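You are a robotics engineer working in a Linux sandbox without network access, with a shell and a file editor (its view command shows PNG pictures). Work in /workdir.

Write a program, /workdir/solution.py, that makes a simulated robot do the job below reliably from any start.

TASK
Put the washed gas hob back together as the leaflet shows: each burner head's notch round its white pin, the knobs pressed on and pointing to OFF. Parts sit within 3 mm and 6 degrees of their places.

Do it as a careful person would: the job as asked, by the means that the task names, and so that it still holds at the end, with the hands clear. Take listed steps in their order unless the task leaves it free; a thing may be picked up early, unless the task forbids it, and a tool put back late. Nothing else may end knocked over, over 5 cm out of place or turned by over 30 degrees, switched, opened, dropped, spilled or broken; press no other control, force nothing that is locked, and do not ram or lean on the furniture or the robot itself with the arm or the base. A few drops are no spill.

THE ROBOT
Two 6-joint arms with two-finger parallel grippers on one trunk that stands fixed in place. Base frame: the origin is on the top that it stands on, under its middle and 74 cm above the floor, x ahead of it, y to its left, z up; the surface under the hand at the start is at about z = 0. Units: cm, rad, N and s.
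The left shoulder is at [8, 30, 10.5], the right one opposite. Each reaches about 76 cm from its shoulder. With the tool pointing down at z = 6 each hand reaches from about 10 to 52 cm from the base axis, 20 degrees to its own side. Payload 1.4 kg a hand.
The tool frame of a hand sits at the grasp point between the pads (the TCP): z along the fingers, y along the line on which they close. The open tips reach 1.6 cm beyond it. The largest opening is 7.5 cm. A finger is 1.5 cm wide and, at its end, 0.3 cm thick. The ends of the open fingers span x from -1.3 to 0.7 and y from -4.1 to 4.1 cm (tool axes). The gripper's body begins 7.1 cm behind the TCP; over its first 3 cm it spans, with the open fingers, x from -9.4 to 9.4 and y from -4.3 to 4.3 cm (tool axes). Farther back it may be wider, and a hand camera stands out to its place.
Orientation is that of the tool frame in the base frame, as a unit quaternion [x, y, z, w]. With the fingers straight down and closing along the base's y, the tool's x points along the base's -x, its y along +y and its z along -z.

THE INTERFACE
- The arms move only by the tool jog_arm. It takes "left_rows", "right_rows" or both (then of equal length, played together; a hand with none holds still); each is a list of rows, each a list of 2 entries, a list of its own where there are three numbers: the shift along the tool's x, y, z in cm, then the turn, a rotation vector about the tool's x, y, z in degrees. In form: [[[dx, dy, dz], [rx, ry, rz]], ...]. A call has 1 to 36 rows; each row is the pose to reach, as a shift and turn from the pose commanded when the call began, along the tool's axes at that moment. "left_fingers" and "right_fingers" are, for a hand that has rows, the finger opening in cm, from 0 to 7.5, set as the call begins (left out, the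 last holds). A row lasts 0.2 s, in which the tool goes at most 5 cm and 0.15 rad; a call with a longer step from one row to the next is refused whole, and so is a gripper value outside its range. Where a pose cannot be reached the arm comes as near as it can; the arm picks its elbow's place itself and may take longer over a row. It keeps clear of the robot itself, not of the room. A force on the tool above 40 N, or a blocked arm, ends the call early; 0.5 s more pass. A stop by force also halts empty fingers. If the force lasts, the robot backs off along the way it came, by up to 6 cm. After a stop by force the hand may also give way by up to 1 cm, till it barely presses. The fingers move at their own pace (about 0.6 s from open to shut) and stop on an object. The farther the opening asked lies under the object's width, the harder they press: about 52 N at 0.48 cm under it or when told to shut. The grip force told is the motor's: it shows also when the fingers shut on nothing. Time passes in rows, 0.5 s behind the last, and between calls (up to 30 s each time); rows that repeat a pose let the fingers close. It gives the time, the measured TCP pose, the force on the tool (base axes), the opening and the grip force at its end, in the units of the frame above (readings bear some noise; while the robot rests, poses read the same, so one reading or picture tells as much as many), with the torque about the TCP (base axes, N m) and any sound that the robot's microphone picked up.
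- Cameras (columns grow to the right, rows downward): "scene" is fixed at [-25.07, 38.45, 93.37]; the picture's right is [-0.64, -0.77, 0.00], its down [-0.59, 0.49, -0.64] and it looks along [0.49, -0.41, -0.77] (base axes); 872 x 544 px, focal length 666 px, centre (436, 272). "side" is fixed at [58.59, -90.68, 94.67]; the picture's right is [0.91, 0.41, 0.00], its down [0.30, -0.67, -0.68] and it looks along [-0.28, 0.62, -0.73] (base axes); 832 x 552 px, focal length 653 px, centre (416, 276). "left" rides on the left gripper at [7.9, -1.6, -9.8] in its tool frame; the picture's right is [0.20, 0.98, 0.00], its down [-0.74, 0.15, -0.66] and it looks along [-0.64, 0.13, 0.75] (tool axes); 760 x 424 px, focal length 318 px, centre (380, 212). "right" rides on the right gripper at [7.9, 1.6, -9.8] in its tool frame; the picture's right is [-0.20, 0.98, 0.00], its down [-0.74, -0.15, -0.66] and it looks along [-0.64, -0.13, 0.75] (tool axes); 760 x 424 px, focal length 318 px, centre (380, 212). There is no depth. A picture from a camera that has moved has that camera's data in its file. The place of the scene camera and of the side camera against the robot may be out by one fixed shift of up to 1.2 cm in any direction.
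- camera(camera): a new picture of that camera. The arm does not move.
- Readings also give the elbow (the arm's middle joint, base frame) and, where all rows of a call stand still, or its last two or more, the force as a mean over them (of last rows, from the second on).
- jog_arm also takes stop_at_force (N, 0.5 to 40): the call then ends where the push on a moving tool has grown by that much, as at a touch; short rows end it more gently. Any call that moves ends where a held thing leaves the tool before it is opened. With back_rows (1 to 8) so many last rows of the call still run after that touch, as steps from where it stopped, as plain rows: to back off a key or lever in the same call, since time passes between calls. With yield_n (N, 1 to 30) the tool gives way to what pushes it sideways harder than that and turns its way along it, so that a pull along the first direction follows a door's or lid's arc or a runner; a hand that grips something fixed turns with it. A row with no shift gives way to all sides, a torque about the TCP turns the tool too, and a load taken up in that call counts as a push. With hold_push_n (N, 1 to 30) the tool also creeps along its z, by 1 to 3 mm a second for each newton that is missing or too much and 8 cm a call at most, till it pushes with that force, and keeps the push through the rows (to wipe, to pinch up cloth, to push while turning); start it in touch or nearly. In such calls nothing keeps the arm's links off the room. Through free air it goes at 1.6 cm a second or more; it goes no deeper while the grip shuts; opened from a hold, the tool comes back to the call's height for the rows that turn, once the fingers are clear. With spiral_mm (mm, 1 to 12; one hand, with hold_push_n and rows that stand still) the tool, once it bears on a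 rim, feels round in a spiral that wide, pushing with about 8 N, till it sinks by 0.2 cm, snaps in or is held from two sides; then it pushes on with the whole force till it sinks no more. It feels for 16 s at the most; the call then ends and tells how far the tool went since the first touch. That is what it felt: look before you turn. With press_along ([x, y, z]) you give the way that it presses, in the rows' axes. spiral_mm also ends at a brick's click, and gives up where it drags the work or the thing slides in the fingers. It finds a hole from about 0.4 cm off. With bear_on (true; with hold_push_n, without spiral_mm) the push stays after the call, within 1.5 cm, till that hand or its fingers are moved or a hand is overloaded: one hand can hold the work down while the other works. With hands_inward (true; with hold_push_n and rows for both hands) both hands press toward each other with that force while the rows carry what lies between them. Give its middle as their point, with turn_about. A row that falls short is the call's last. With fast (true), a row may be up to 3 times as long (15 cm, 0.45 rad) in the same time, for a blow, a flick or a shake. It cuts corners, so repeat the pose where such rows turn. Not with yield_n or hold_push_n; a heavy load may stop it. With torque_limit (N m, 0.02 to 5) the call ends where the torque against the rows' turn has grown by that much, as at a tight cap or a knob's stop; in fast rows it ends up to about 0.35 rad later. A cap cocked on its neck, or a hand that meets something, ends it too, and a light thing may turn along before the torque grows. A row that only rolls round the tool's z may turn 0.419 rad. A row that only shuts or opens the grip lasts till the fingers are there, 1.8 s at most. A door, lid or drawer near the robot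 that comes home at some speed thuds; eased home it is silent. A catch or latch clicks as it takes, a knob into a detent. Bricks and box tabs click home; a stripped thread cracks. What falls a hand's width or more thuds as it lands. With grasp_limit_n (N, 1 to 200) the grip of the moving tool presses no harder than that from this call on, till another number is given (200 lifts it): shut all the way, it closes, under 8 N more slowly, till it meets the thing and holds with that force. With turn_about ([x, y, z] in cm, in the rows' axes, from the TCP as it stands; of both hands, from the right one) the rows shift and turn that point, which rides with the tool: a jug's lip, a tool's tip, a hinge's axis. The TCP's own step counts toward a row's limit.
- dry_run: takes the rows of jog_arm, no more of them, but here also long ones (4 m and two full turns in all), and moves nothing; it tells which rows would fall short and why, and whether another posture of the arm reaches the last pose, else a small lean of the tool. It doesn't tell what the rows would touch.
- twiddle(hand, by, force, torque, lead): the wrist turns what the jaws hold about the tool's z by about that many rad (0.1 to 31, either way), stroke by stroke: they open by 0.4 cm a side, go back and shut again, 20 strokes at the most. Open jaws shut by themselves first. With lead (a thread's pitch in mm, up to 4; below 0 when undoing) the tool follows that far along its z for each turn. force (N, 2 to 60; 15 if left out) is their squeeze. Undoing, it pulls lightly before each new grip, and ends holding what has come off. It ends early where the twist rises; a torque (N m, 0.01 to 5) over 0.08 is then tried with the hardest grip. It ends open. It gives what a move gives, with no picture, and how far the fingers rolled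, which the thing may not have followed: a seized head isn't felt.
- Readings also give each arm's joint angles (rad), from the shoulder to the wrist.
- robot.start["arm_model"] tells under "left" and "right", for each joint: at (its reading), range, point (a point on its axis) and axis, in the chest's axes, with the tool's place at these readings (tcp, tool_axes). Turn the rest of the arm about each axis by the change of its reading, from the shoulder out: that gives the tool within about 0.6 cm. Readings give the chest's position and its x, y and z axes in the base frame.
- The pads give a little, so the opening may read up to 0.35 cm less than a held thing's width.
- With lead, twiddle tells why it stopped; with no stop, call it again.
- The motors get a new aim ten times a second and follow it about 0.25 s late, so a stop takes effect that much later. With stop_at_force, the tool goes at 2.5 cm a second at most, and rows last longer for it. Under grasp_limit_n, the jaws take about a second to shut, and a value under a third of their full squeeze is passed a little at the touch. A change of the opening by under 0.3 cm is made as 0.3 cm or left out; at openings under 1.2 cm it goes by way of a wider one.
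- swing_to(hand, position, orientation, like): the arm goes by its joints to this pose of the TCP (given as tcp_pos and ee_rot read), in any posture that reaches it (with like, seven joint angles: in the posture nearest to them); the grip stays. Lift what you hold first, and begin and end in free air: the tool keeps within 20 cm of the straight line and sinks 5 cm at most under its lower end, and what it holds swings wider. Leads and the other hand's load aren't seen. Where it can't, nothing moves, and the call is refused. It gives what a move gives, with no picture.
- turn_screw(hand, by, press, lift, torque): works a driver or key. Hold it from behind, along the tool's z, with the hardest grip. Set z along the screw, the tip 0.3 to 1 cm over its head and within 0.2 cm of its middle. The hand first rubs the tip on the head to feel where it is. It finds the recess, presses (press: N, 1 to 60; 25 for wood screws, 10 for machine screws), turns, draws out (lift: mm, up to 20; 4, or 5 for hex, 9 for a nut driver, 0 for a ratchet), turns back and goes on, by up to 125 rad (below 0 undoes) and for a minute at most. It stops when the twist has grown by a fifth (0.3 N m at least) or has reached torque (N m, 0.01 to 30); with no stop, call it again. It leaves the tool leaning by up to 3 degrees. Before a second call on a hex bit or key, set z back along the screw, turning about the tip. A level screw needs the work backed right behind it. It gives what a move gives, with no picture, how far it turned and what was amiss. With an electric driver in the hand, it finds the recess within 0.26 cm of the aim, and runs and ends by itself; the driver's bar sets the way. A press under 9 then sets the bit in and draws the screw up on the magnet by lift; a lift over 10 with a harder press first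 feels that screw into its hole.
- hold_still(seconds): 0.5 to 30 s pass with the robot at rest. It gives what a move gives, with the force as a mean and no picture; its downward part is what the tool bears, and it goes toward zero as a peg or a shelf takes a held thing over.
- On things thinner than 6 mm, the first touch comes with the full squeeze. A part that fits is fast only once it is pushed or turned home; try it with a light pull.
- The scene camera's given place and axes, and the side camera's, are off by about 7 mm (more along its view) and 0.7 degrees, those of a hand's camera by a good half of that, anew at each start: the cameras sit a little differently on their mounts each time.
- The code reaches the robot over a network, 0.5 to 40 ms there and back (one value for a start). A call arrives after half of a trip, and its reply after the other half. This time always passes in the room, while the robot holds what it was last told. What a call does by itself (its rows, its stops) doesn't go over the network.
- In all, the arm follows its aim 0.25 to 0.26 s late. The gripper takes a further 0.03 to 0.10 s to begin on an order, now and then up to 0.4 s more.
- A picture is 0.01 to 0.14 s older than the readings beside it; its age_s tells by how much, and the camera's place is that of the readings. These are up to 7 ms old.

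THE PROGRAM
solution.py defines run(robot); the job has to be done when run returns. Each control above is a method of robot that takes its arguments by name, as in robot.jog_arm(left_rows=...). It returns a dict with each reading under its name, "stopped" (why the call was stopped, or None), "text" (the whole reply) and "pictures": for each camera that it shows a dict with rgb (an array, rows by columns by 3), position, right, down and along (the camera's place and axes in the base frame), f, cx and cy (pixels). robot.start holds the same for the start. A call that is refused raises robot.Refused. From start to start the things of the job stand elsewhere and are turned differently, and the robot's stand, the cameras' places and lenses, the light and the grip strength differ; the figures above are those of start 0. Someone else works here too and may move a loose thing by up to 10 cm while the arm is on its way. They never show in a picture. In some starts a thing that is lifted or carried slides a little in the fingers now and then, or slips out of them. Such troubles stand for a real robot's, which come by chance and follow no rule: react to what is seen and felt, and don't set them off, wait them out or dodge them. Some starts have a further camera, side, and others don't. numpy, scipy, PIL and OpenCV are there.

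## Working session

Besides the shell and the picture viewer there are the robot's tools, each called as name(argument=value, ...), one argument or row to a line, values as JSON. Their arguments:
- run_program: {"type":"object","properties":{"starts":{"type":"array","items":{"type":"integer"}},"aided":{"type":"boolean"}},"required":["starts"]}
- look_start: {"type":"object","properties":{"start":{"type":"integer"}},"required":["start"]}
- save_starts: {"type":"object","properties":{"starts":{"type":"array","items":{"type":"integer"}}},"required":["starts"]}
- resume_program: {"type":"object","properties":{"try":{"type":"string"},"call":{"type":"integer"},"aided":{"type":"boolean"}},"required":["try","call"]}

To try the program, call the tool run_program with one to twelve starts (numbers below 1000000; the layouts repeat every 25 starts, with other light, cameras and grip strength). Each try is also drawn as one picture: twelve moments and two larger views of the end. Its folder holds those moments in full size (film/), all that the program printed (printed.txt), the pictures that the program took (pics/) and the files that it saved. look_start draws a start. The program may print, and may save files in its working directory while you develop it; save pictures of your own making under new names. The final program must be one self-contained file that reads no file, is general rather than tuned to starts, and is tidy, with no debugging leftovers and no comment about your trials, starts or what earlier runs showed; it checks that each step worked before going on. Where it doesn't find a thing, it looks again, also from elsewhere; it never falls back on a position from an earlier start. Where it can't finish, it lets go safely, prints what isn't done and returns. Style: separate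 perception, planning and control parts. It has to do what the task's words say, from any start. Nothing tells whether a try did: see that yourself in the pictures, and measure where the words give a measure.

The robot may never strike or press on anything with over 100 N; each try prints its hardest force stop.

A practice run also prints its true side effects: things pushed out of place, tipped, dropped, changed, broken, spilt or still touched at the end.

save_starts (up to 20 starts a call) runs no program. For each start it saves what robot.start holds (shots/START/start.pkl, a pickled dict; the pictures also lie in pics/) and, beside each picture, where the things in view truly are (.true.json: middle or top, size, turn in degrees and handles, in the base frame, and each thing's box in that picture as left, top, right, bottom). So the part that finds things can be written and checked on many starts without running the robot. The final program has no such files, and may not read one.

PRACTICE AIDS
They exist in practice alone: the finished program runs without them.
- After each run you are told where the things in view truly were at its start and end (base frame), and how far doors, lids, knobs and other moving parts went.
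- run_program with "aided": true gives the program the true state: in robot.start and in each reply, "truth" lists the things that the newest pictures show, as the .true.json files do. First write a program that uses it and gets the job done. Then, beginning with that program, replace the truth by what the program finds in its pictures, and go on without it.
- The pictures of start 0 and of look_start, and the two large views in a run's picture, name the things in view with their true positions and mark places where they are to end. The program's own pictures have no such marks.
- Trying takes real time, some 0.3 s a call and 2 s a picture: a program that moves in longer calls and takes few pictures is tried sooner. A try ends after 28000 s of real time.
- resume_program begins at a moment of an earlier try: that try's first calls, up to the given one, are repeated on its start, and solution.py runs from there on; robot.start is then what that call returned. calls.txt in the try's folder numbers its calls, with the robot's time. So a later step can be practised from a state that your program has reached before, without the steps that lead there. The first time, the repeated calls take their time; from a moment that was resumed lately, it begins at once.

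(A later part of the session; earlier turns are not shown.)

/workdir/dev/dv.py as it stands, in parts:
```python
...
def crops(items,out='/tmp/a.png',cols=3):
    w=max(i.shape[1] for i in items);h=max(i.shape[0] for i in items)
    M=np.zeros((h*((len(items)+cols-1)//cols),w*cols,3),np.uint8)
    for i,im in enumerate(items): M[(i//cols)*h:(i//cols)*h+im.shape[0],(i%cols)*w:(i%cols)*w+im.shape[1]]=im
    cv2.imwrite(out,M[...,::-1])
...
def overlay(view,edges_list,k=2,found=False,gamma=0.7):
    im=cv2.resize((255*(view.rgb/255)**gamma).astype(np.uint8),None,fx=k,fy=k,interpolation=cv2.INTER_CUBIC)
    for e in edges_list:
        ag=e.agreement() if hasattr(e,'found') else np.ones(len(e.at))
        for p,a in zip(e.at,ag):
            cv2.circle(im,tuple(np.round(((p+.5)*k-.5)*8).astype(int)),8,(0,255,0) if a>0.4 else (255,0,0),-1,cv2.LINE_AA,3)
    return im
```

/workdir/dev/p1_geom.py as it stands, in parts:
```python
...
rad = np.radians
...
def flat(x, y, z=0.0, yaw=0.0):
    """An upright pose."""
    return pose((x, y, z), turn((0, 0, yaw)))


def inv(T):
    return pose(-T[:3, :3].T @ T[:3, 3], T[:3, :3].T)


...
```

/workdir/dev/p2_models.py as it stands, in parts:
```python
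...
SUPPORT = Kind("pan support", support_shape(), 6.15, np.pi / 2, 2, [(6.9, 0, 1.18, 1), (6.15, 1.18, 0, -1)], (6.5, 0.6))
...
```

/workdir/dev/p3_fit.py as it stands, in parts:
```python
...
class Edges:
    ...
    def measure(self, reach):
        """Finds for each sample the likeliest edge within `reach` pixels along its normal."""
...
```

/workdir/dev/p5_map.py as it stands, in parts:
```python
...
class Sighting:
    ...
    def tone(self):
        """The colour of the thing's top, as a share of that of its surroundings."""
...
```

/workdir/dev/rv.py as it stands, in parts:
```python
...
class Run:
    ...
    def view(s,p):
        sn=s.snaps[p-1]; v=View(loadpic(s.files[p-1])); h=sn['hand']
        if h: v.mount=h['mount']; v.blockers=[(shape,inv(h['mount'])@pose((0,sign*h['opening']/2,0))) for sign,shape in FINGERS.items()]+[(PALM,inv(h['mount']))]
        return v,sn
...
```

```bash
cd /workdir/dev; cat p9_job.py dbg.py rv.py build.py lib.py
```

```text
# ======================================================================================
# The job
# ======================================================================================


class Job:
    """Finds the hob, then fetches and seats the parts in the leaflet's order."""

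    ATTEMPTS = 10
    SURE = 0.66

    def __init__(self, robot):
        self.robot, self.scene = robot, Scene()
        for side in ("left", "right"):
            self.scene.add_hand(Hand(robot, side))
        self.hands = list(self.scene.hands.values())
        self.fixed = [name for name in robot.start["pictures"] if name not in self.scene.hands]
        self.open_seats = [seat for step in STEPS for seat in step]
        self.busy, self.acquainted, self.failed = None, [], []
        self.ground, self.covered, self.lost_at = None, None, None

    # ---- Looking and moving

    def look(self, name):
        hand = self.scene.hands.get(name)
        return self.scene.view(name, hand.picture() if hand else self.robot.camera(camera=name)["pictures"][name])

    def move(self, hand, posture, fingers=None):
        """Takes an arm to a posture, round all that is in the way."""
        planner = planner_for(self.scene, hand, max(hand.opening, fingers or 0))
        path = planner.path(hand.commanded(), posture)
        if path is None or not hand.can_follow(path):
            raise Mishap(f"the {hand.side} arm finds no free way")
        hand.follow(path, 0.7 if hand.load else 1.0, fingers)

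    def park(self, hand):
        if norm(hand.q - parked(hand)) > 0.1:
            self.move(hand, parked(hand))

    def engage(self, hand):
        """Makes a hand the one in use. The first time, it learns its arm's errors from looks at the hob."""
        for other in self.hands:
            if other is not hand:
                self.park(other)
        self.busy = hand
        if hand not in self.acquainted:
            self.acquainted.append(hand)
            postures, cameras = outlooks(self.scene, hand)
            corners = [(x, y, 0) for x in np.linspace(-11, 11, 4) for y in np.linspace(-17, 17, 5)]
            worth = prospect(cameras, apply(self.scene.hob.pose, corners)).mean(1)
            for roll in (-0.8, 0.8, 0):
                self.move(hand, postures[np.argmax(worth - 0.3 * np.abs(postures[:, 5] - roll))], 7.5)
                self.scene.sight_hob(self.look(hand.side))

    def rise(self, hand, height):
        arm = self.scene.arm(hand)
        hand.follow(hand.line(arm, shifted(arm.tool(hand.q), height * UP), 1.5), 0.4)

    # ---- Finding things

    def prepare(self):
        """Draws the arms in, finds how the hands' cameras sit, and finds the hob."""
        for hand in self.hands:
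            hand.follow([np.r_[hand.q[0], parked(hand)[1:]]])
            views = []
            for opening in (3.0, 7.5):
                hand.grip(opening)
                views.append(self.look(hand.side))
            mount = fit_mount(views)
            hand.mount = hand.mount if mount is None else mount
        for azimuth in (0, 40, -40):
            for hand in self.hands if azimuth else ():
                hand.follow([np.r_[rad(azimuth), parked(hand)[1:]]])
            for name in self.fixed + list(self.scene.hands):
                if not self.scene.hob:
                    self.scene.find_hob(self.look(name))
            if self.scene.hob:
                break
        else:
            raise Mishap("the hob is nowhere to be seen")
        grid = np.array(list(itertools.product(np.arange(-39, 33, 3.0), np.arange(-63, 64, 3.0), [1 - HOB_TOP])))
        self.ground = apply(self.scene.hob.pose, grid)
        self.ground = self.ground[self.scene.on_table(self.ground)]
        self.covered = np.zeros(len(self.ground))
        self.overview(KINDS)

    def comb(self, view, kinds):
        """Searches a view for parts, and notes how much of the table it shows."""
        scene = self.scene
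        scene.sight_hob(view)
        scene.search(view, kinds)
        points = apply(inv(scene.camera(view)), self.ground)
        shown = view.in_sight(points, scene.hiding(view)) * np.minimum(1, view.f / norm(points) / 10.5)
        self.covered = np.maximum(self.covered, shown)

    def overview(self, kinds):
        for hand in self.hands:
            self.park(hand)
        views = [self.look(name) for name in self.fixed]
        for view in views:
            self.comb(view, kinds)
        return views

    def survey(self, kind):
        """Looks for a kind of part with the hands' cameras, first where least has been seen, till one turns up."""
        scene, kinds = self.scene, [each for each in KINDS if any(seat.kind is each for seat in self.open_seats)]
        near = scene.hob.pose[:3, 3] if self.lost_at is None else self.lost_at
        weights = 0.03 + np.exp(-np.square(norm(self.ground - near) / (50 if self.lost_at is None else 16)))
        options = {hand: outlooks(scene, hand) for hand in self.hands}
        worth = {hand: prospect(cameras, self.ground) for hand, (_, cameras) in options.items()}
        for count in range(16):
            if count == 8:
                self.covered[:] = 0
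                self.overview(kinds)
            if scene.parts(kind, self.SURE if count < 8 else 0):
                return
            gains = {hand: np.maximum(worth[hand] - self.covered, 0) @ weights * (1.5 if hand is self.busy else 1)
                     for hand in self.hands}
            hand = max(gains, key=lambda each: gains[each].max())
            postures, best = options[hand][0], gains[hand].argmax()
            worth[hand][norm(postures - postures[best]) < 0.5] = 0
            self.engage(hand)
            self.move(hand, postures[best], 7.5)
            self.comb(self.look(hand.side), kinds)
        if not scene.parts(kind):
            raise Mishap(f"no {kind.name} is to be seen")

    def lose(self, at):
        """A part isn't where it was: the table round there has to be looked over again."""
        self.lost_at = at
        self.covered[norm(self.ground - at) < 25] = 0

    def watch(self, hand, part):
        """Takes a close look at a part, and at what lies round it."""
        scene, view = self.scene, self.look(hand.side)
        sighting = scene.sight_part(view, part)
        if sighting is None:
            self.lose(part.pose[:3, 3])
            scene.remove(part)
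            self.comb(view, [part.kind])
            raise Mishap(f"the {part.kind.name} isn't where it was")
        return sighting

    def locate(self, kind):
        """A part of this kind whose place and turn are known from close by."""
        if not self.scene.parts(kind, self.SURE):
            self.survey(kind)
        part = self.scene.parts(kind)[0]
        for hand, posture in close_looks(self.scene, part, self.busy)[:30:10]:
            if not part.examined:
                self.engage(hand)
                self.move(hand, posture, 7.5)
                self.watch(hand, part)
        if not part.examined:
            self.scene.remove(part)
            raise Mishap(f"what looked like a {kind.name} is out of reach")
        self.lost_at = None
        return part

    # ---- Handling parts

    def pick(self, grasp, part):
        """Takes a part off the table, looking before each stage."""
        scene, hand, hold = self.scene, grasp.hand, grasp.hold
        self.engage(hand)
        self.move(hand, scene.arm(hand).solve(shifted(grasp.origin @ hold.tool, PICK_RISE * UP))[0], hold.opening)
        for level in (1.8, 0, 0, 0):
            at = like(part.kind, self.watch(hand, part).pose, grasp.origin)
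            moved = twist(inv(grasp.origin) @ at)
            if norm(moved[:3]) > 2 or norm(moved[3:]) > rad(15):
                raise Mishap(f"the {part.kind.name} has moved")
            arm, goal = scene.arm(hand), at @ hold.tool
            if norm((arm.tool(hand.q) - goal)[:3, 3]) < 0.15:
                break
            hand.glide(arm, shifted(goal, level * UP))
        self.failed.append((hand, goal))
        hand.grip(0)
        if abs(hand.opening - hold.width + 0.15) > 0.45:
            hand.grip(hold.opening)
            raise Mishap(f"the fingers didn't shut on the {part.kind.name}")
        scene.remove(part)
        hand.load, hand.held = part.kind, inv(arm.tool(hand.q)) @ at
        self.rise(hand, PICK_RISE)
        self.check_load(hand)

    def check_load(self, hand):
        """Sees how the part sits in the fingers now."""
        view = self.look(hand.side)
        held = self.scene.sight_load(view)
        if held is None:
            raise Mishap(f"the {hand.load.name} isn't in the fingers")
        hand.held = held
        return view

    def gauge(self, hand, place):
        """Looks at the held part and the hob. Gives the tool's pose that has the part at `place`, and how far off it is."""
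        view = self.check_load(hand)
        sighting = self.scene.sight_hob(view)
        if sighting is None:
            raise Mishap("the hob doesn't show well")
        return sighting.pose @ place @ inv(hand.held), twist(inv(sighting.seen @ place) @ inv(hand.mount) @ hand.held)

    def bring(self, hand, goal, rise):
        """Carries the held part to above the goal. Returns the goal, turned as suits the hand best."""
        frames = goal @ symmetries(hand.load)
        tools = frames @ inv(hand.held)
        raised = poses(tools[:, :3, 3] + rise * UP, tools[:, :3, :3])
        planner = Planner(self.scene.arm(hand), obstacles(self.scene, hand), hand.opening + 1)
        costs = planner.rate(tools, -0.2) + planner.rate(raised, -0.2)
        if np.isinf(costs.min()):
            raise Mishap(f"the {hand.load.name} can't be put there as it is held")
        self.move(hand, planner.arm.solve(raised[costs.argmin()])[0])
        return frames[costs.argmin()]

    def line_up(self, hand, place, level, tolerance):
        """Brings the held part to `level` over its place on the hob. Returns the tool's pose that will seat it."""
        for _ in range(5):
            goal, off = self.gauge(hand, place)
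            if norm(off[:2]) < tolerance and abs(off[2] - level) < 0.25 and norm(off[3:]) < rad(2):
                break
            hand.glide(self.scene.arm(hand), shifted(goal, level * UP))
        return goal

    def insert(self, hand, seat):
        """Lets the held part down into its seat and sees that it went home."""
        scene = self.scene
        place = inv(scene.hob.pose) @ self.bring(hand, scene.hob.pose @ seat.pose, seat.levels[0])
        self.line_up(hand, place, seat.levels[0], 0.45)
        for _ in range(3):
            goal = self.line_up(hand, place, seat.levels[1], 0.07)
            hand.shake(hand.line(scene.arm(hand), shifted(goal, -0.3 * UP), 0.2))
            off = self.gauge(hand, place)[1]
            if off[2] < 0.15:
                return place
            self.rise(hand, seat.levels[1] - off[2])
        raise Mishap(f"{seat.name} doesn't go home")

    def release(self, hand, opening, rise):
        hand.load, hand.bias = None, np.zeros(6)
        hand.shake(hand.q[None])
        hand.grip(opening)
        self.rise(hand, rise)

    def put_down(self, hand, spot, opening):
        """Sets the held part on the table."""
        kind, arm = hand.load, self.scene.arm(hand)
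        spot = self.bring(hand, spot, PICK_RISE)
        self.check_load(hand)
        hand.shake(hand.line(arm, shifted(spot, -0.4 * UP) @ inv(hand.held), 0.35))
        self.release(hand, opening, PICK_RISE)
        part = Thing(self.scene.estimate, kind).guess(spot, 1.0)
        part.merit = 1.0
        self.scene.loose.append(part)

    def confirm(self, hand, seat, place):
        """Sees whether the part that was let go sits right."""
        scene, view = self.scene, self.look(hand.side)
        expected = inv(scene.camera(view)) @ scene.hob.pose @ place
        hob = scene.sight_hob(view, [(seat.kind.shape, expected)])
        sighting = measure(view, seat.kind, hob.seen @ place, 0.3, rad(4), rad(5), scene.hiding(view))
        found = inv(hob.seen) @ sighting.seen
        off = twist(inv(place) @ found)
        if sighting.score < 0.35 or norm(off[:3]) > 0.28 or norm(off[3:]) > rad(5):
            raise Mishap(f"{seat.name} doesn't sit right")
        scene.placed.append((seat.kind.shape, found))
        self.open_seats.remove(seat)
        self.failed.clear()

    def serve(self, seats):
        """Brings one part a stage nearer to one of these seats."""
        part = self.locate(seats[0].kind)
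        grasp, seat = plan_direct(self.scene, part, seats, self.busy, self.failed)
        if grasp.cost > 9:
            views = None
            for relay, cost in plan_relays(self.scene, part, seat, self.failed):
                if cost + 3 < grasp.cost:
                    self.pick(relay, part)
                    return self.put_down(relay.hand, relay.goal, relay.hold.opening)
        if np.isinf(grasp.cost):
            raise Mishap(f"no way to bring the {part.kind.name} to its place")
        self.pick(grasp, part)
        place = self.insert(grasp.hand, seat)
        self.release(grasp.hand, grasp.hold.opening, max(PICK_RISE, seat.kind.height))
        self.confirm(grasp.hand, seat, place)

    def work(self):
        self.prepare()
        for step in STEPS:
            for _ in range(self.ATTEMPTS):
                seats = [seat for seat in step if seat in self.open_seats]
                if seats:
                    try:
                        self.serve(seats)
                    except Mishap as mishap:
                        if any(hand.load for hand in self.hands) or 'sit right' in str(mishap):
                            raise
                        print(f"Trying again: {mishap}.")
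        for hand in self.hands:
            self.park(hand)


def run(robot):
    job = Job(robot)
    job.work()
import pickle,time,traceback
np.set_printoptions(suppress=True,linewidth=220,precision=2)
class Rec:
    def __init__(s,robot): s.r=robot; s.start=robot.start; s.Refused=robot.Refused; s.log=[]; s.t=0; s.truth=None; s.npic=0
    def __getattr__(s,n):
        f=getattr(s.r,n)
        def g(**k):
            try: r=f(**k)
            except s.Refused as e:
                say('REFUSED',n,e); s.log.append((n,k,str(e))); raise
            s.t=r.get('t',s.t); s.truth=r.get('truth',s.truth); s.npic+=n=='camera'
            if r.get('stopped'): say('STOPPED',n,r['stopped'])
            for l in r['text'].split('\n'):
                if 'sound' in l or 'heard' in l or 'click' in l or 'thud' in l: say('SOUND',l)
            s.log.append((n,k,{a:({c:{x:y for x,y in p.items() if x!='rgb'} for c,p in b.items()} if a=='pictures' else b) for a,b in r.items()})); return r
        return g
_T0=time.time(); _R=None; _F=open('trace.txt','w'); _SNAP=[]
def say(*a):
    print('[%d c%d p%d t%.0f]'%(time.time()-_T0,len(_R.log),_R.npic,_R.t),*a,file=_F,flush=True)
def fmt(v): return '(%.2f %.2f %.2f | %.1f %.1f %.1f)'%(*v[:3],*np.degrees(v[3:]))
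def hook(owner,name,before=None,after=None):
    f=getattr(owner,name) if owner else globals()[name]
    def g(*a,**k):
        if before: before(*a,**k)
        try: r=f(*a,**k)
        except Mishap as e:
            if not hasattr(e,'told'): e.told=1; say('MISHAP in',name,e)
            raise
        if after: after(r,*a,**k)
        return r
    setattr(owner,name,g) if owner else globals().__setitem__(name,g)
def parts(sc): return ' '.join('%s%s(%.0f,%.0f)%.2f'%(p.kind.name[0],p.kind.family[:2],*p.pose[:2,3],p.merit) for p in sc.loose)
def sg(s): return s and 'sc %.2f n %d sur %.1f'%(s.score,s.fit.count,s.surprise)
hook(Job,'prepare',after=lambda r,j: say('hob',fmt(twist(j.scene.hob.pose))))
hook(Job,'comb',after=lambda r,j,v,k: say('comb',v.owner,parts(j.scene)))
hook(Job,'serve',lambda j,s: say('=== serve',s[0].name))
hook(Job,'move')
hook(Job,'locate')
hook(Job,'engage',after=lambda r,j,h: say('engage',h.side,np.degrees(j.scene.estimate.of(h.side)[:6]),j.scene.estimate.of(h.side)[6:]))
hook(Job,'watch',after=lambda r,j,h,p: say('  watch',p.kind.name,sg(r),fmt(twist(r.pose)),'in tool',fmt(twist(h.mount@r.seen))[:20]))
hook(Job,'pick',lambda j,g,p: say('pick',g.hand.side,'cost %.1f'%g.cost,'lean %.0f'%np.degrees(np.pi-tilt_of(g.hold.tool)),'at',g.hold.tool[:3,3],'open',g.hold.opening),
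     lambda r,j,g,p: say('  held vs plan',fmt(twist(g.hold.tool@g.hand.held)),'width',g.hand.opening))
hook(Job,'gauge',after=lambda r,j,h,p: say('  gauge',fmt(r[1]),'F',h.force,'lag',(h.nominal.tool(h.q)-h.nominal.tool(h.aim-h.bias))[:3,3]))
hook(Job,'insert',lambda j,h,s: say('insert',s.name))
hook(Job,'put_down',lambda j,h,s,o: say('put down',fmt(twist(s))))
hook(Job,'confirm',after=lambda r,j,h,s,p: say('CONFIRMED',s.name,fmt(twist(inv(p)@j.scene.placed[-1][1]))))
hook(None,'measure',after=lambda r,v,k,e,*a: say('    measure',sg(r),fmt(twist(inv(e)@r.seen))))
hook(Scene,'sight_hob',after=lambda r,*a: say('    hob',sg(r)))
def snap(r,j,name):
    sc=j.scene
    _SNAP.append(dict(pic=_R.npic,call=len(_R.log),name=name,truth=_R.truth,camera=sc.camera(r),hob=sc.hob and sc.hob.pose,
        placed=[(next(k.name for k in KINDS if k.shape is s),T) for s,T in sc.placed],
        hand=name in sc.hands and dict(q=r.q,mount=r.mount,opening=r.opening,load=sc.hands[name].load and sc.hands[name].load.name,held=sc.hands[name].held,errors=sc.estimate.of(name))))
hook(Job,'look',after=snap)
_run=run
def run(robot):
    global _R
    _R=Rec(robot)
    try: _run(_R)
    except Exception: say(traceback.format_exc()); print('EXC',traceback.format_exc()[-300:])
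    finally: say('end'); pickle.dump((_R.log,_SNAP),open('log.pkl','wb'))
from lib import *
KN={k.name:k for k in KINDS}
class Run:
    def __init__(s,name):
        s.dir=glob.glob(f'/workdir/runs/{name}*')[0]; s.log,s.snaps=pickle.load(open(s.dir+'/log.pkl','rb'))
        s.files=[f for f in sorted(glob.glob(s.dir+'/pics/*.png'),key=lambda f:int(os.path.basename(f).split('_')[0])) if not os.path.basename(f).startswith('000')]
        s.files=s.files[len(s.files)-len(s.snaps):]
    def view(s,p):
        sn=s.snaps[p-1]; v=View(loadpic(s.files[p-1])); h=sn['hand']
        if h: v.mount=h['mount']; v.blockers=[(shape,inv(h['mount'])@pose((0,sign*h['opening']/2,0))) for sign,shape in FINGERS.items()]+[(PALM,inv(h['mount']))]
        return v,sn
    def draw(s,p,extra=(),k=2,gamma=.7,hob=True):
        v,sn=s.view(p); h=sn['hand']; W=inv(sn['camera']); items=list(extra)
        if h and h['load']: items.append((KN[h['load']].shape,inv(h['mount'])@h['held']))
        if hob and p<len(s.snaps) and sn['hob'] is not None:
            items+=[(HOB.shape,W@sn['hob'])]+[(KN[n].shape,W@sn['hob']@T) for n,T in sn['placed']]
        return overlay(v,[Edges(v,sh,T,[i for i in items if i[0] is not sh or i[1] is not T]).measure(2) for sh,T in items],k,gamma=gamma)
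if __name__=='__main__':
    r=Run(sys.argv[1]); mode=sys.argv[2]; ps=list(map(int,sys.argv[3:]))
    if mode=='raw': crops([r.view(p)[0].rgb.astype(np.uint8)[::-1,::-1] for p in ps],cols=2)
    else: crops([r.draw(p,hob=mode=='hob')[::-1,::-1] for p in ps],cols=1)
import glob,sys
src=''.join(open(f).read().rstrip('\n')+'\n\n\n' for f in sorted(glob.glob('/workdir/dev/p[0-9]*_*.py')))
src=src.rstrip('\n')+'\n'
for extra in sys.argv[1:]: src+='\n\n'+open('/workdir/dev/'+extra).read()
open('/workdir/solution.py','w').write(src); compile(src,'solution.py','exec'); print(len(src.splitlines()),'lines')
import json,pickle,glob,sys,os,time
PARTS=sorted(glob.glob('/workdir/dev/p[0-9]*_*.py'))
for _f in PARTS: exec(compile(open(_f).read(),_f,'exec'))
from dv import loadpic,crops,zoom,overlay
from tl2 import things as true_things
np.set_printoptions(suppress=True,linewidth=200,precision=2)
def start(n): return pickle.load(open(f'/workdir/shots/{n}/start.pkl','rb'))
NAMES={'spill ring':(RING,0),'pan support':(SUPPORT,45),'hob knob':(KNOB,90),'large burner head':(HEADS['large'],-90),'small burner head':(HEADS['small'],-90),'large burner cap':(CAPS['large'],0),'small burner cap':(CAPS['small'],0)}
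def true_parts(ts):
    out=[]
    for t in ts:
        if t['name'] in NAMES:
            k,dy=NAMES[t['name']]; c=t['centre']
            if not any(k is k2 and np.hypot(T[0,3]-c[0],T[1,3]-c[1])<1 for k2,T in out): out.append((k,flat(c[0],c[1],0,rad(t['yaw']+dy))))
    return out
```

View /workdir/start0/pics/000_scene.png

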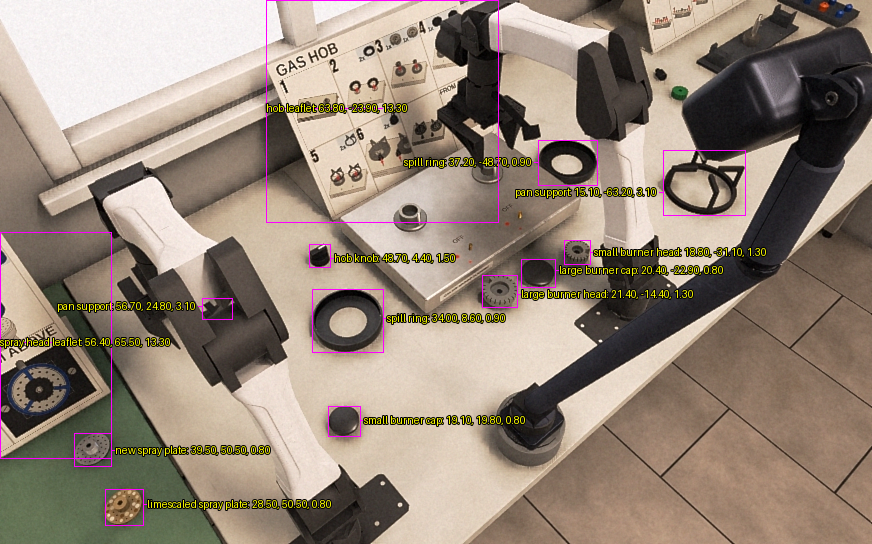

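```bash
cd /workdir/runs/014_start0; grep -n "" trace.txt | sed -n '/=== serve the large burner.s pan/,$p' | grep -v "measure\|hob sc" | cut -c1-170 | head -120
```

```text
250:[438 c242 p99 t426] === serve the large burner's pan support
254:[454 c253 p102 t440] engage left [ 0.14  0.19  0.04 -2.91 -0.38  0.83] [-0.78 -0.29 -0.2 ]
255:[461 c256 p103 t444]   watch pan support sc 0.86 n 181 sur 2.6 (57.24 24.51 -0.18 | 0.2 0.0 22.3) in tool (2.22 1.47 10.32 | -
256:[461 c256 p103 t444] pick left cost 2.8 lean 40 at [ 3.69 -0.    6.3 ] open 2.8
257:[461 c256 p103 t444] engage left [ 0.01 -0.41  0.31 -2.65 -0.4   0.65] [-0.63 -0.44 -0.35]
258:[467 c259 p104 t449]     hob None
259:[467 c259 p104 t449] comb left sca(64,-42)0.59 kkn(49,4)0.82 kkn(64,-47)0.56 psu(16,-63)0.83 kkn(15,-39)0.84
260:[467 c259 p104 t449] MISHAP in watch the pan support isn't where it was
261:[467 c259 p104 t449] === serve the large burner's pan support
262:[472 c261 p104 t454] engage right [ 0.24  0.41 -0.76 -2.61 -1.35 -1.84] [-0.74  0.34 -0.23]
263:[477 c264 p105 t456]     hob None
264:[477 c264 p105 t456] comb right sca(64,-42)0.59 kkn(49,4)0.82 kkn(64,-47)0.56 kkn(15,-39)0.84
265:[477 c264 p105 t456] MISHAP in watch the pan support isn't where it was
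266:[477 c264 p105 t456] === serve the large burner's pan support
267:[477 c264 p105 t456] engage right [ 0.24  0.41 -0.76 -2.61 -1.35 -1.84] [-0.74  0.34 -0.23]
268:[481 c267 p106 t461]     hob None
269:[483 c267 p106 t461] comb right sca(64,-42)0.59 kkn(49,4)0.82 kkn(64,-47)0.56 kkn(15,-39)0.84 psu(16,-63)0.85
270:[483 c267 p106 t461] engage right [ 0.24  0.41 -0.76 -2.61 -1.35 -1.84] [-0.74  0.34 -0.23]
271:[490 c270 p107 t465]   watch pan support sc 0.79 n 209 sur 2.6 (15.63 -63.53 0.24 | -0.2 0.9 49.4) in tool (-0.70 -0.02 9.80 | 
272:[490 c270 p107 t465] pick right cost 1.2 lean 25 at [ 3.36 -0.    6.33] open 2.8
273:[490 c270 p107 t465] engage right [ 0.23  0.41 -0.76 -2.61 -1.33 -1.84] [-0.75  0.34 -0.23]
274:[496 c273 p108 t472]   watch pan support sc 0.86 n 181 sur 2.3 (15.61 -63.51 0.23 | -0.4 0.5 49.5) in tool (1.11 -0.30 10.79 | 
275:[501 c275 p109 t476]   watch pan support sc 0.85 n 195 sur 1.8 (15.66 -63.46 0.24 | -0.4 0.4 49.5) in tool (0.38 0.06 8.89 | -1
276:[505 c277 p110 t481]   watch pan support sc 0.84 n 186 sur 1.7 (15.65 -63.47 0.23 | -0.4 0.5 49.5) in tool (-0.35 0.04 7.22 | -
278:[510 c280 p111 t484]   held vs plan (-0.01 0.02 -0.06 | 0.1 0.1 0.0) width 0.78
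279:[510 c280 p111 t484] insert the small burner's pan support
282:[517 c283 p112 t489]   gauge (1.13 0.80 4.58 | 1.5 -3.7 0.2) F [-3.2 -1.4 -5.9] lag [-0.94  0.14 -0.99]
285:[524 c285 p113 t493]   gauge (1.02 0.53 4.28 | 2.1 -3.3 0.3) F [-1.  -1.3 -4.6] lag [-0.26  0.11 -0.49]
288:[531 c287 p114 t498]   gauge (0.57 0.27 5.06 | 1.1 -1.6 0.3) F [-2.   0.  -5.7] lag [-0.13  0.04 -0.23]
291:[537 c289 p115 t502]   gauge (0.21 0.22 5.43 | 0.6 -0.7 0.2) F [-1.8 -1.5 -6.8] lag [-0.18 -0.01 -0.14]
294:[544 c291 p116 t507]   gauge (0.17 0.16 5.62 | 0.4 -0.6 0.0) F [-0.1 -0.3 -4.2] lag [-0.13 -0.02 -0.05]
297:[546 c292 p117 t507]   gauge (0.16 0.16 5.61 | 0.4 -0.6 0.0) F [-0.1 -0.3 -4.2] lag [-0.13 -0.02 -0.05]
300:[556 c294 p118 t514]   gauge (0.20 0.18 2.22 | 0.2 -0.5 -0.2) F [-2.8  0.2 -6. ] lag [-0.12  0.02  0.01]
303:[562 c296 p119 t518]   gauge (0.12 0.04 2.15 | 0.3 -0.4 0.2) F [ 1.1  0.3 -3.4] lag [-0.11 -0.01  0.  ]
306:[567 c298 p120 t522]   gauge (0.16 0.14 2.19 | 0.3 -0.4 0.1) F [ 0.6  0.7 -3.9] lag [-0.18 -0.05  0.01]
309:[574 c300 p121 t526]   gauge (0.10 0.19 2.13 | 0.5 -0.3 0.2) F [ 0.2 -0.2 -4.3] lag [-0.11 -0.02 -0.  ]
312:[589 c303 p122 t536]   gauge (-0.03 0.15 -0.01 | 0.1 0.2 -0.1) F [ 0.4 -0.8 -3.8] lag [-0.05 -0.05  0.26]
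315:[598 c307 p123 t544] CONFIRMED the small burner's pan support (-0.03 0.16 -0.02 | 0.1 -0.1 0.4)
316:[598 c307 p123 t544] === serve the large burner's pan support
317:[599 c307 p123 t544] engage right [ 0.18  0.47 -0.77 -2.62 -1.28 -1.83] [-0.78  0.33 -0.2 ]
319:[603 c310 p124 t548] comb right sca(64,-42)0.59 kkn(49,4)0.82 kkn(64,-47)0.56 kkn(15,-39)0.84
320:[603 c310 p124 t548] engage right [ 0.19  0.45 -0.75 -2.62 -1.29 -1.81] [-0.79  0.33 -0.2 ]
321:[606 c313 p125 t551]     hob None
322:[606 c313 p125 t551] comb right sca(64,-42)0.59 kkn(49,4)0.82 kkn(64,-47)0.56 kkn(15,-39)0.84
323:[606 c313 p125 t551] engage right [ 0.19  0.45 -0.75 -2.62 -1.29 -1.81] [-0.79  0.33 -0.2 ]
325:[612 c316 p126 t554] comb right sca(64,-42)0.59 kkn(64,-47)0.56 kkn(15,-39)0.84 psu(57,25)0.80 kkn(49,4)0.90
326:[616 c318 p126 t560] engage left [ 0.01 -0.41  0.31 -2.63 -0.45  0.65] [-0.65 -0.44 -0.34]
327:[620 c321 p127 t563]   watch pan support sc 0.81 n 203 sur 1.7 (57.11 24.23 -0.16 | 0.3 0.1 21.7) in tool (1.31 -0.88 9.89 | -
328:[620 c321 p127 t563] pick left cost 2.8 lean 40 at [ 3.69 -0.    6.3 ] open 2.8
329:[620 c321 p127 t563] engage left [ 0.   -0.62  0.41 -2.5  -0.5   0.62] [-0.6  -0.51 -0.39]
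330:[623 c324 p128 t565]     hob None
331:[623 c324 p128 t565] comb left sca(64,-42)0.59 kkn(64,-47)0.56 kkn(15,-39)0.84 kkn(49,4)0.90
332:[623 c324 p128 t565] MISHAP in watch the pan support isn't where it was
333:[623 c324 p128 t565] === serve the large burner's pan support
334:[624 c324 p128 t565] engage left [ 0.   -0.62  0.41 -2.5  -0.5   0.62] [-0.6  -0.51 -0.39]
336:[629 c327 p129 t569] comb left sca(64,-42)0.59 kkn(64,-47)0.56 kkn(15,-39)0.84 kkn(49,4)0.90 psu(57,25)0.85
337:[629 c327 p129 t569] engage left [-0.05 -0.15  0.1  -2.76 -0.47  0.54] [-0.69 -0.31 -0.23]
338:[633 c330 p130 t574]   watch pan support sc 0.83 n 216 sur 1.6 (57.29 24.54 -0.12 | 0.3 0.1 22.4) in tool (0.95 0.04 10.17 | -
339:[633 c330 p130 t574] pick left cost 2.8 lean 40 at [ 3.69 -0.    6.3 ] open 2.8
340:[633 c330 p130 t574] engage left [-0.05 -0.23  0.17 -2.75 -0.51  0.51] [-0.67 -0.33 -0.24]
341:[636 c333 p131 t576]     hob None
342:[636 c333 p131 t576] comb left sca(64,-42)0.59 kkn(64,-47)0.56 kkn(15,-39)0.84 kkn(49,4)0.90
343:[636 c333 p131 t576] MISHAP in watch the pan support isn't where it was
344:[636 c333 p131 t576] === serve the large burner's pan support
345:[637 c333 p131 t576] engage left [-0.05 -0.23  0.17 -2.75 -0.51  0.51] [-0.67 -0.33 -0.24]
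346:[640 c336 p132 t579]     hob None
347:[641 c336 p132 t579] comb left sca(64,-42)0.59 kkn(64,-47)0.56 kkn(15,-39)0.84 kkn(49,4)0.90 psu(57,24)0.84
348:[641 c336 p132 t579] engage left [-0.05 -0.23  0.17 -2.75 -0.51  0.51] [-0.67 -0.33 -0.24]
349:[644 c339 p133 t582]   watch pan support sc 0.82 n 212 sur 1.6 (57.31 24.49 -0.12 | 0.3 0.1 22.2) in tool (0.78 0.06 10.17 | -
350:[644 c339 p133 t582] pick left cost 2.8 lean 40 at [ 3.69 -0.    6.3 ] open 2.8
351:[644 c339 p133 t582] engage left [-0.05 -0.31  0.22 -2.73 -0.54  0.49] [-0.66 -0.35 -0.24]
352:[646 c342 p134 t584]   watch pan support sc 0.88 n 164 sur 2.3 (57.22 24.24 -0.15 | 0.1 0.1 21.9) in tool (3.77 -0.35 9.92 | -
353:[651 c344 p135 t589]     hob None
354:[652 c344 p135 t589] comb left sca(64,-42)0.59 kkn(64,-47)0.56 kkn(15,-39)0.84 kkn(49,4)0.90
355:[652 c344 p135 t589] MISHAP in watch the pan support isn't where it was
356:[652 c344 p135 t589] === serve the large burner's pan support
357:[652 c344 p135 t589] engage left [-0.03 -0.3   0.11 -2.62 -0.54  0.52] [-0.66 -0.36 -0.28]
359:[659 c347 p136 t593] comb left sca(64,-42)0.59 kkn(64,-47)0.56 kkn(15,-39)0.84 kkn(49,4)0.90 psu(57,25)0.87
360:[659 c347 p136 t593] engage left [-0.03 -0.15  0.01 -2.73 -0.53  0.51] [-0.7  -0.3  -0.22]
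361:[664 c350 p137 t598]   watch pan support sc 0.85 n 214 sur 1.6 (57.29 24.57 -0.12 | 0.3 0.2 22.4) in tool (0.75 -0.25 10.01 | 
362:[664 c350 p137 t598] pick left cost 2.8 lean 40 at [ 3.69 -0.    6.3 ] open 2.8
363:[664 c350 p137 t598] engage left [-0.03 -0.19  0.06 -2.72 -0.56  0.5 ] [-0.7  -0.31 -0.22]
364:[666 c353 p138 t600]     hob None
365:[667 c353 p138 t600] comb left sca(64,-42)0.59 kkn(64,-47)0.56 kkn(15,-39)0.84 kkn(49,4)0.90
366:[667 c353 p138 t600] MISHAP in watch the pan support isn't where it was
367:[667 c353 p138 t600] === serve the large burner's pan support
368:[667 c353 p138 t600] engage left [-0.03 -0.19  0.06 -2.72 -0.56  0.5 ] [-0.7  -0.31 -0.22]
369:[671 c356 p139 t604]     hob None
370:[672 c356 p139 t604] comb left sca(64,-42)0.59 kkn(64,-47)0.56 kkn(15,-39)0.84 kkn(49,4)0.90 psu(57,24)0.85
371:[672 c356 p139 t604] engage left [-0.03 -0.19  0.06 -2.72 -0.56  0.5 ] [-0.7  -0.31 -0.22]
372:[675 c359 p140 t606]   watch pan support sc 0.81 n 203 sur 1.4 (57.26 24.56 -0.09 | 0.1 0.1 22.1) in tool (0.84 0.34 10.06 | -
373:[675 c359 p140 t606] pick left cost 2.8 lean 40 at [ 3.69 -0.    6.3 ] open 2.8
374:[675 c359 p140 t606] engage left [-0.02 -0.22  0.09 -2.71 -0.59  0.5 ] [-0.69 -0.31 -0.21]
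375:[679 c362 p141 t608]     hob None
376:[679 c362 p141 t608] comb left sca(64,-42)0.59 kkn(64,-47)0.56 kkn(15,-39)0.84 kkn(49,4)0.90
377:[679 c362 p141 t608] MISHAP in watch the pan support isn't where it was
378:[679 c362 p141 t608] === serve the large burner's pan support
379:[679 c362 p141 t608] engage left [-0.02 -0.22  0.09 -2.71 -0.59  0.5 ] [-0.69 -0.31 -0.21]
380:[682 c365 p142 t612]     hob None
381:[682 c365 p142 t612] comb left sca(64,-42)0.59 kkn(64,-47)0.56 kkn(15,-39)0.84 kkn(49,4)0.90 psu(57,24)0.84
382:[682 c365 p142 t612] engage left [-0.02 -0.22  0.09 -2.71 -0.59  0.5 ] [-0.69 -0.31 -0.21]
383:[686 c368 p143 t614]   watch pan support sc 0.81 n 211 sur 1.3 (57.25 24.54 -0.10 | 0.2 0.2 22.2) in tool (0.68 0.01 9.96 | -2
384:[686 c368 p143 t614] pick left cost 2.8 lean 40 at [ 3.69 -0.    6.3 ] open 2.8
385:[686 c368 p143 t614] engage left [-0.02 -0.25  0.13 -2.72 -0.61  0.49] [-0.68 -0.32 -0.21]
386:[689 c371 p144 t616]   watch pan support sc 0.88 n 164 sur 0.8 (57.22 24.24 -0.11 | -0.0 -0.0 21.9) in tool (3.70 -0.30 9.84 | -
387:[696 c373 p145 t622]     hob None
388:[696 c373 p145 t622] comb left sca(64,-42)0.59 kkn(64,-47)0.56 kkn(15,-39)0.84 kkn(49,4)0.90
389:[696 c373 p145 t622] MISHAP in watch the pan support isn't where it was
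390:[696 c373 p145 t622] === serve the large burner's pan support
391:[697 c373 p145 t622] engage left [-0.01 -0.25  0.12 -2.7  -0.62  0.49] [-0.68 -0.32 -0.21]
393:[702 c376 p146 t626] comb left sca(64,-42)0.59 kkn(64,-47)0.56 kkn(15,-39)0.84 kkn(49,4)0.90 psu(57,24)0.86
394:[702 c376 p146 t626] engage left [-0.01 -0.17  0.1  -2.79 -0.61  0.51] [-0.71 -0.29 -0.16]
395:[706 c379 p147 t631]   watch pan support sc 0.83 n 214 sur 1.3 (57.27 24.53 -0.11 | 0.2 0.1 22.4) in tool (0.94 0.11 9.97 | -4
396:[706 c379 p147 t631] pick left cost 2.8 lean 40 at [ 3.69 -0.    6.3 ] open 2.8
397:[706 c379 p147 t631] engage left [-0.01 -0.19  0.14 -2.8  -0.63  0.5 ] [-0.71 -0.29 -0.16]
398:[709 c382 p148 t633]     hob None
399:[709 c382 p148 t633] comb left sca(64,-42)0.59 kkn(64,-47)0.56 kkn(15,-39)0.84 kkn(49,4)0.90
400:[709 c382 p148 t633] MISHAP in watch the pan support isn't where it was
401:[709 c382 p148 t633] === serve the left knob
402:[710 c382 p148 t633] engage left [-0.01 -0.19  0.14 -2.8  -0.63  0.5 ] [-0.71 -0.29 -0.16]
```

```bash
cd /workdir/dev; cat dv.py tl2.py; cat /workdir/runs/014_start0/printed.txt | head -20; ls /workdir/runs/014_start0
```

```text
import json,pickle,glob,sys,os
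from p1_geom import *
def loadpic(path):
    d=json.load(open(path.replace('.png','.json')))
    d={k:(np.array(v) if isinstance(v,list) else v) for k,v in d.items()}
    d['rgb']=cv2.imread(path)[...,::-1].copy(); return d
def crops(items,out='/tmp/a.png',cols=3):
    w=max(i.shape[1] for i in items);h=max(i.shape[0] for i in items)
    M=np.zeros((h*((len(items)+cols-1)//cols),w*cols,3),np.uint8)
    for i,im in enumerate(items): M[(i//cols)*h:(i//cols)*h+im.shape[0],(i%cols)*w:(i%cols)*w+im.shape[1]]=im
    cv2.imwrite(out,M[...,::-1])
def zoom(rgb,u,v,r,k=4,gamma=1.0,rot=True):
    if rot: rgb=rgb[::-1,::-1]
    p=cv2.copyMakeBorder(np.ascontiguousarray(rgb),r,r,r,r,cv2.BORDER_CONSTANT)
    c=cv2.resize(p[v:v+2*r,u:u+2*r],None,fx=k,fy=k,interpolation=cv2.INTER_CUBIC)
    return (255*(c/255.)**gamma).astype(np.uint8)
def tool_of(r,s): return pose(r[s+'_tcp_pos'],Rotation.from_quat(r[s+'_ee_rot']).as_matrix())
np.set_printoptions(suppress=True,linewidth=200,precision=2)
def overlay(view,edges_list,k=2,found=False,gamma=0.7):
    im=cv2.resize((255*(view.rgb/255)**gamma).astype(np.uint8),None,fx=k,fy=k,interpolation=cv2.INTER_CUBIC)
    for e in edges_list:
        ag=e.agreement() if hasattr(e,'found') else np.ones(len(e.at))
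        for p,a in zip(e.at,ag):
            cv2.circle(im,tuple(np.round(((p+.5)*k-.5)*8).astype(int)),8,(0,255,0) if a>0.4 else (255,0,0),-1,cv2.LINE_AA,3)
    return im
import json,glob,pickle,numpy as np
def things(s):
    out={}
    for f in sorted(glob.glob(f'/workdir/shots/{s}/pics/*.true.json')):
        for t in json.load(open(f))['things']:
            out[(t['name'],tuple(t['centre']))]=t
    return list(out.values())
if __name__=='__main__':
    for s in range(25):
        d=pickle.load(open(f'/workdir/shots/{s}/start.pkl','rb'))
        print('==',s,list(d['pictures']),d['left_tcp_pos'],d['right_tcp_pos'],d['chest position'],{c:(p['rgb'].shape[:2],p['f']) for c,p in d['pictures'].items()}, d['pictures']['scene']['position'])
        for t in sorted(things(s),key=lambda t:t['name']):
            print('   ',t['name'],t['centre'],t['size'],t['yaw'],t['tilt'],{k:v for k,v in t.items() if k not in('name','centre','size','yaw','tilt','foot_top_z','box')} or '')
Trying again: the spill ring isn't where it was.
Trying again: the pan support isn't where it was.
Trying again: the pan support isn't where it was.
Trying again: the pan support isn't where it was.
Trying again: the pan support isn't where it was.
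Trying again: the pan support isn't where it was.
Trying again: the pan support isn't where it was.
Trying again: the pan support isn't where it was.
Trying again: the pan support isn't where it was.
Trying again: the pan support isn't where it was.
EXC e "solution.py", line 1919, in serve
    place = self.insert(grasp.hand, seat)
  File "solution.py", line 1968, in g
    try: r=f(*a,**k)
           ~^^^^^^^^
  File "solution.py", line 1873, in insert
    raise Mishap(f"{seat.name} doesn't go home")
<run_path>.Mishap: the left knob doesn't go home

calls.txt
film
film.png
log.pkl
pics
printed.txt
solution.py
trace.txt
```

```bash
cd /workdir/dev; grep -n "" ../runs/014_start0/trace.txt | sed -n '401,$p' | grep -v "measure\|hob sc" | cut -c1-150 | head -40
cat > w1.py <<'E'
from rv import *
r=Run('014'); ims=[]
for p in (104,105,135,138):
    v,sn=r.view(p)
    T=flat(57.25,24.4,-0.15,rad(22.2)) if p!=105 else flat(15.6,-63.5,0.2,rad(49.5))
    s=measure(v,SUPPORT,inv(sn['camera'])@T,0.6,rad(2),rad(3))
    print(p,s.score,s.shown,s.tone(),s.resolution,s.fit.count)
    ims.append(overlay(v,s.fit.edges,1)[::-1,::-1])
crops(ims,cols=2)
E
python3 w1.py
```

```text
401:[709 c382 p148 t633] === serve the left knob
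402:[710 c382 p148 t633] engage left [-0.01 -0.19  0.14 -2.8  -0.63  0.5 ] [-0.71 -0.29 -0.16]
403:[713 c385 p149 t637]   watch knob sc 0.90 n 76 sur 0.5 (48.98 3.96 0.02 | -0.1 -0.1 -90.8) in tool (1.63 -0.48 9.63 | 8
404:[713 c385 p149 t637] pick left cost 5.6 lean 40 at [-0.49  0.    3.1 ] open 3.1
405:[713 c385 p149 t637] engage left [-0.   -0.19  0.13 -2.8  -0.62  0.5 ] [-0.71 -0.29 -0.16]
406:[717 c388 p150 t640]   watch knob sc 0.78 n 81 sur 1.6 (49.07 4.11 0.04 | -0.3 0.1 -90.4) in tool (4.55 0.10 5.78 | -0
407:[720 c390 p151 t645]   watch knob sc 0.79 n 82 sur 1.5 (48.98 3.94 0.06 | -0.4 0.0 -90.3) in tool (2.80 -0.15 4.09 | -
408:[724 c392 p152 t650]   watch knob sc 0.76 n 79 sur 1.0 (49.08 4.09 0.01 | -0.3 0.1 -90.3) in tool (1.90 -0.01 2.70 | 0
409:[727 c394 p153 t654]   watch knob sc 0.77 n 81 sur 0.7 (49.04 4.01 0.03 | -0.4 0.1 -90.3) in tool (1.62 -0.04 2.61 | 0
411:[731 c397 p154 t657]   held vs plan (-0.02 -0.03 0.08 | -0.6 -1.7 -2.0) width 1.11
412:[731 c397 p154 t657] insert the left knob
415:[740 c401 p155 t662]   gauge (0.14 0.31 2.63 | -0.2 1.7 1.5) F [-1.4  7.3 -2.8] lag [0.13 0.1  0.33]
418:[747 c403 p156 t668]   gauge (0.06 -0.00 2.96 | -0.2 0.2 0.3) F [-1.9  8.1 -3.7] lag [0.13 0.03 0.08]
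421:[750 c404 p157 t668]   gauge (0.09 -0.01 2.96 | -0.1 -0.1 0.5) F [-1.9  8.1 -3.7] lag [ 0.08 -0.    0.1 ]
424:[756 c406 p158 t674]   gauge (0.08 -0.09 1.47 | 0.9 0.3 -0.1) F [ 1.   0.5 -0.1] lag [ 0.11 -0.02 -0.07]
427:[763 c408 p159 t679]   gauge (0.03 0.09 1.56 | 0.4 0.4 0.4) F [ 0.1 -1.6  0.2] lag [ 0.09  0.05 -0.02]
430:[772 c410 p160 t684]   gauge (-0.03 0.05 1.79 | 0.3 0.1 -0.3) F [-0.2 -1.  -0.1] lag [0.11 0.02 0.06]
433:[781 c412 p161 t690]   gauge (0.03 -0.02 0.32 | -0.7 -0.0 0.1) F [-1.4  2.7 -0.4] lag [ 0.06 -0.02  0.6 ]
436:[786 c414 p162 t692]   gauge (0.06 -0.07 1.89 | -0.8 -0.2 -0.5) F [-0.9  4.4 -2.2] lag [0.04 0.01 0.12]
439:[793 c416 p163 t697]   gauge (0.12 0.01 1.90 | -0.3 0.0 0.2) F [-0.8  1.3 -1.7] lag [0.11 0.01 0.11]
442:[800 c418 p164 t702]   gauge (0.21 0.13 1.78 | 0.2 0.1 0.1) F [-0.7  0.8  0.4] lag [0.15 0.04 0.04]
445:[806 c420 p165 t706]   gauge (0.23 -0.11 2.01 | 0.4 -0.6 -1.3) F [ 1.2 -3.3  1. ] lag [ 0.14 -0.03  0.16]
448:[814 c422 p166 t711]   gauge (0.15 0.05 2.01 | -0.6 0.5 1.5) F [-0.2  4.1 -0.5] lag [0.17 0.04 0.13]
451:[827 c425 p167 t720]   gauge (0.03 -0.02 0.30 | -0.3 -0.5 -0.3) F [0.2 1.9 1.3] lag [0.1  0.01 0.58]
454:[831 c427 p168 t723]   gauge (0.05 -0.05 1.79 | 0.2 -1.2 -1.8) F [-3.5 10.2 -3.5] lag [ 0.03 -0.01  0.06]
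457:[838 c429 p169 t727]   gauge (0.23 0.02 2.03 | -1.2 0.5 1.6) F [-1.7  5.7 -2.4] lag [0.16 0.03 0.14]
460:[844 c431 p170 t732]   gauge (0.15 0.09 1.70 | 0.4 -0.0 0.1) F [-1.   3.8 -2.2] lag [0.12 0.03 0.01]
463:[850 c433 p171 t737]   gauge (0.17 -0.07 1.63 | 0.4 -0.1 -0.9) F [ 0.3 -0.2  0.2] lag [ 0.17 -0.01 -0.  ]
466:[855 c435 p172 t741]   gauge (0.14 0.07 1.82 | -0.2 0.5 0.5) F [ 0.   1.3 -2.5] lag [0.13 0.03 0.06]
469:[865 c438 p173 t751]   gauge (0.01 -0.04 0.31 | -0.5 -0.6 -0.1) F [-0.4 -0.4  1.3] lag [0.11 0.04 0.58]
470:[867 c439 p173 t753] MISHAP in insert the left knob doesn't go home
471:[867 c439 p173 t753] Traceback (most recent call last):
472:  File "solution.py", line 2002, in run
473:    try: _run(_R)
474:         ~~~~^^^^
475:  File "solution.py", line 1941, in run
476:    job.work()
477:    ~~~~~~~~^^
478:  File "solution.py", line 1930, in work
479:    self.serve(seats)
104 0.8855612212648039 0.782608695652174 [0.58 0.62 0.59] 18.083375939670308 162
105 0.912905506080845 0.7581699346405228 [0.67 0.7  0.71] 18.818268153723672 116
135 0.8537036625459637 0.8921568627450981 [0.64 0.69 0.63] 18.235394468492718 182
138 0.8857293719067062 0.7922705314009661 [0.61 0.62 0.61] 18.120718766914845 164
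```

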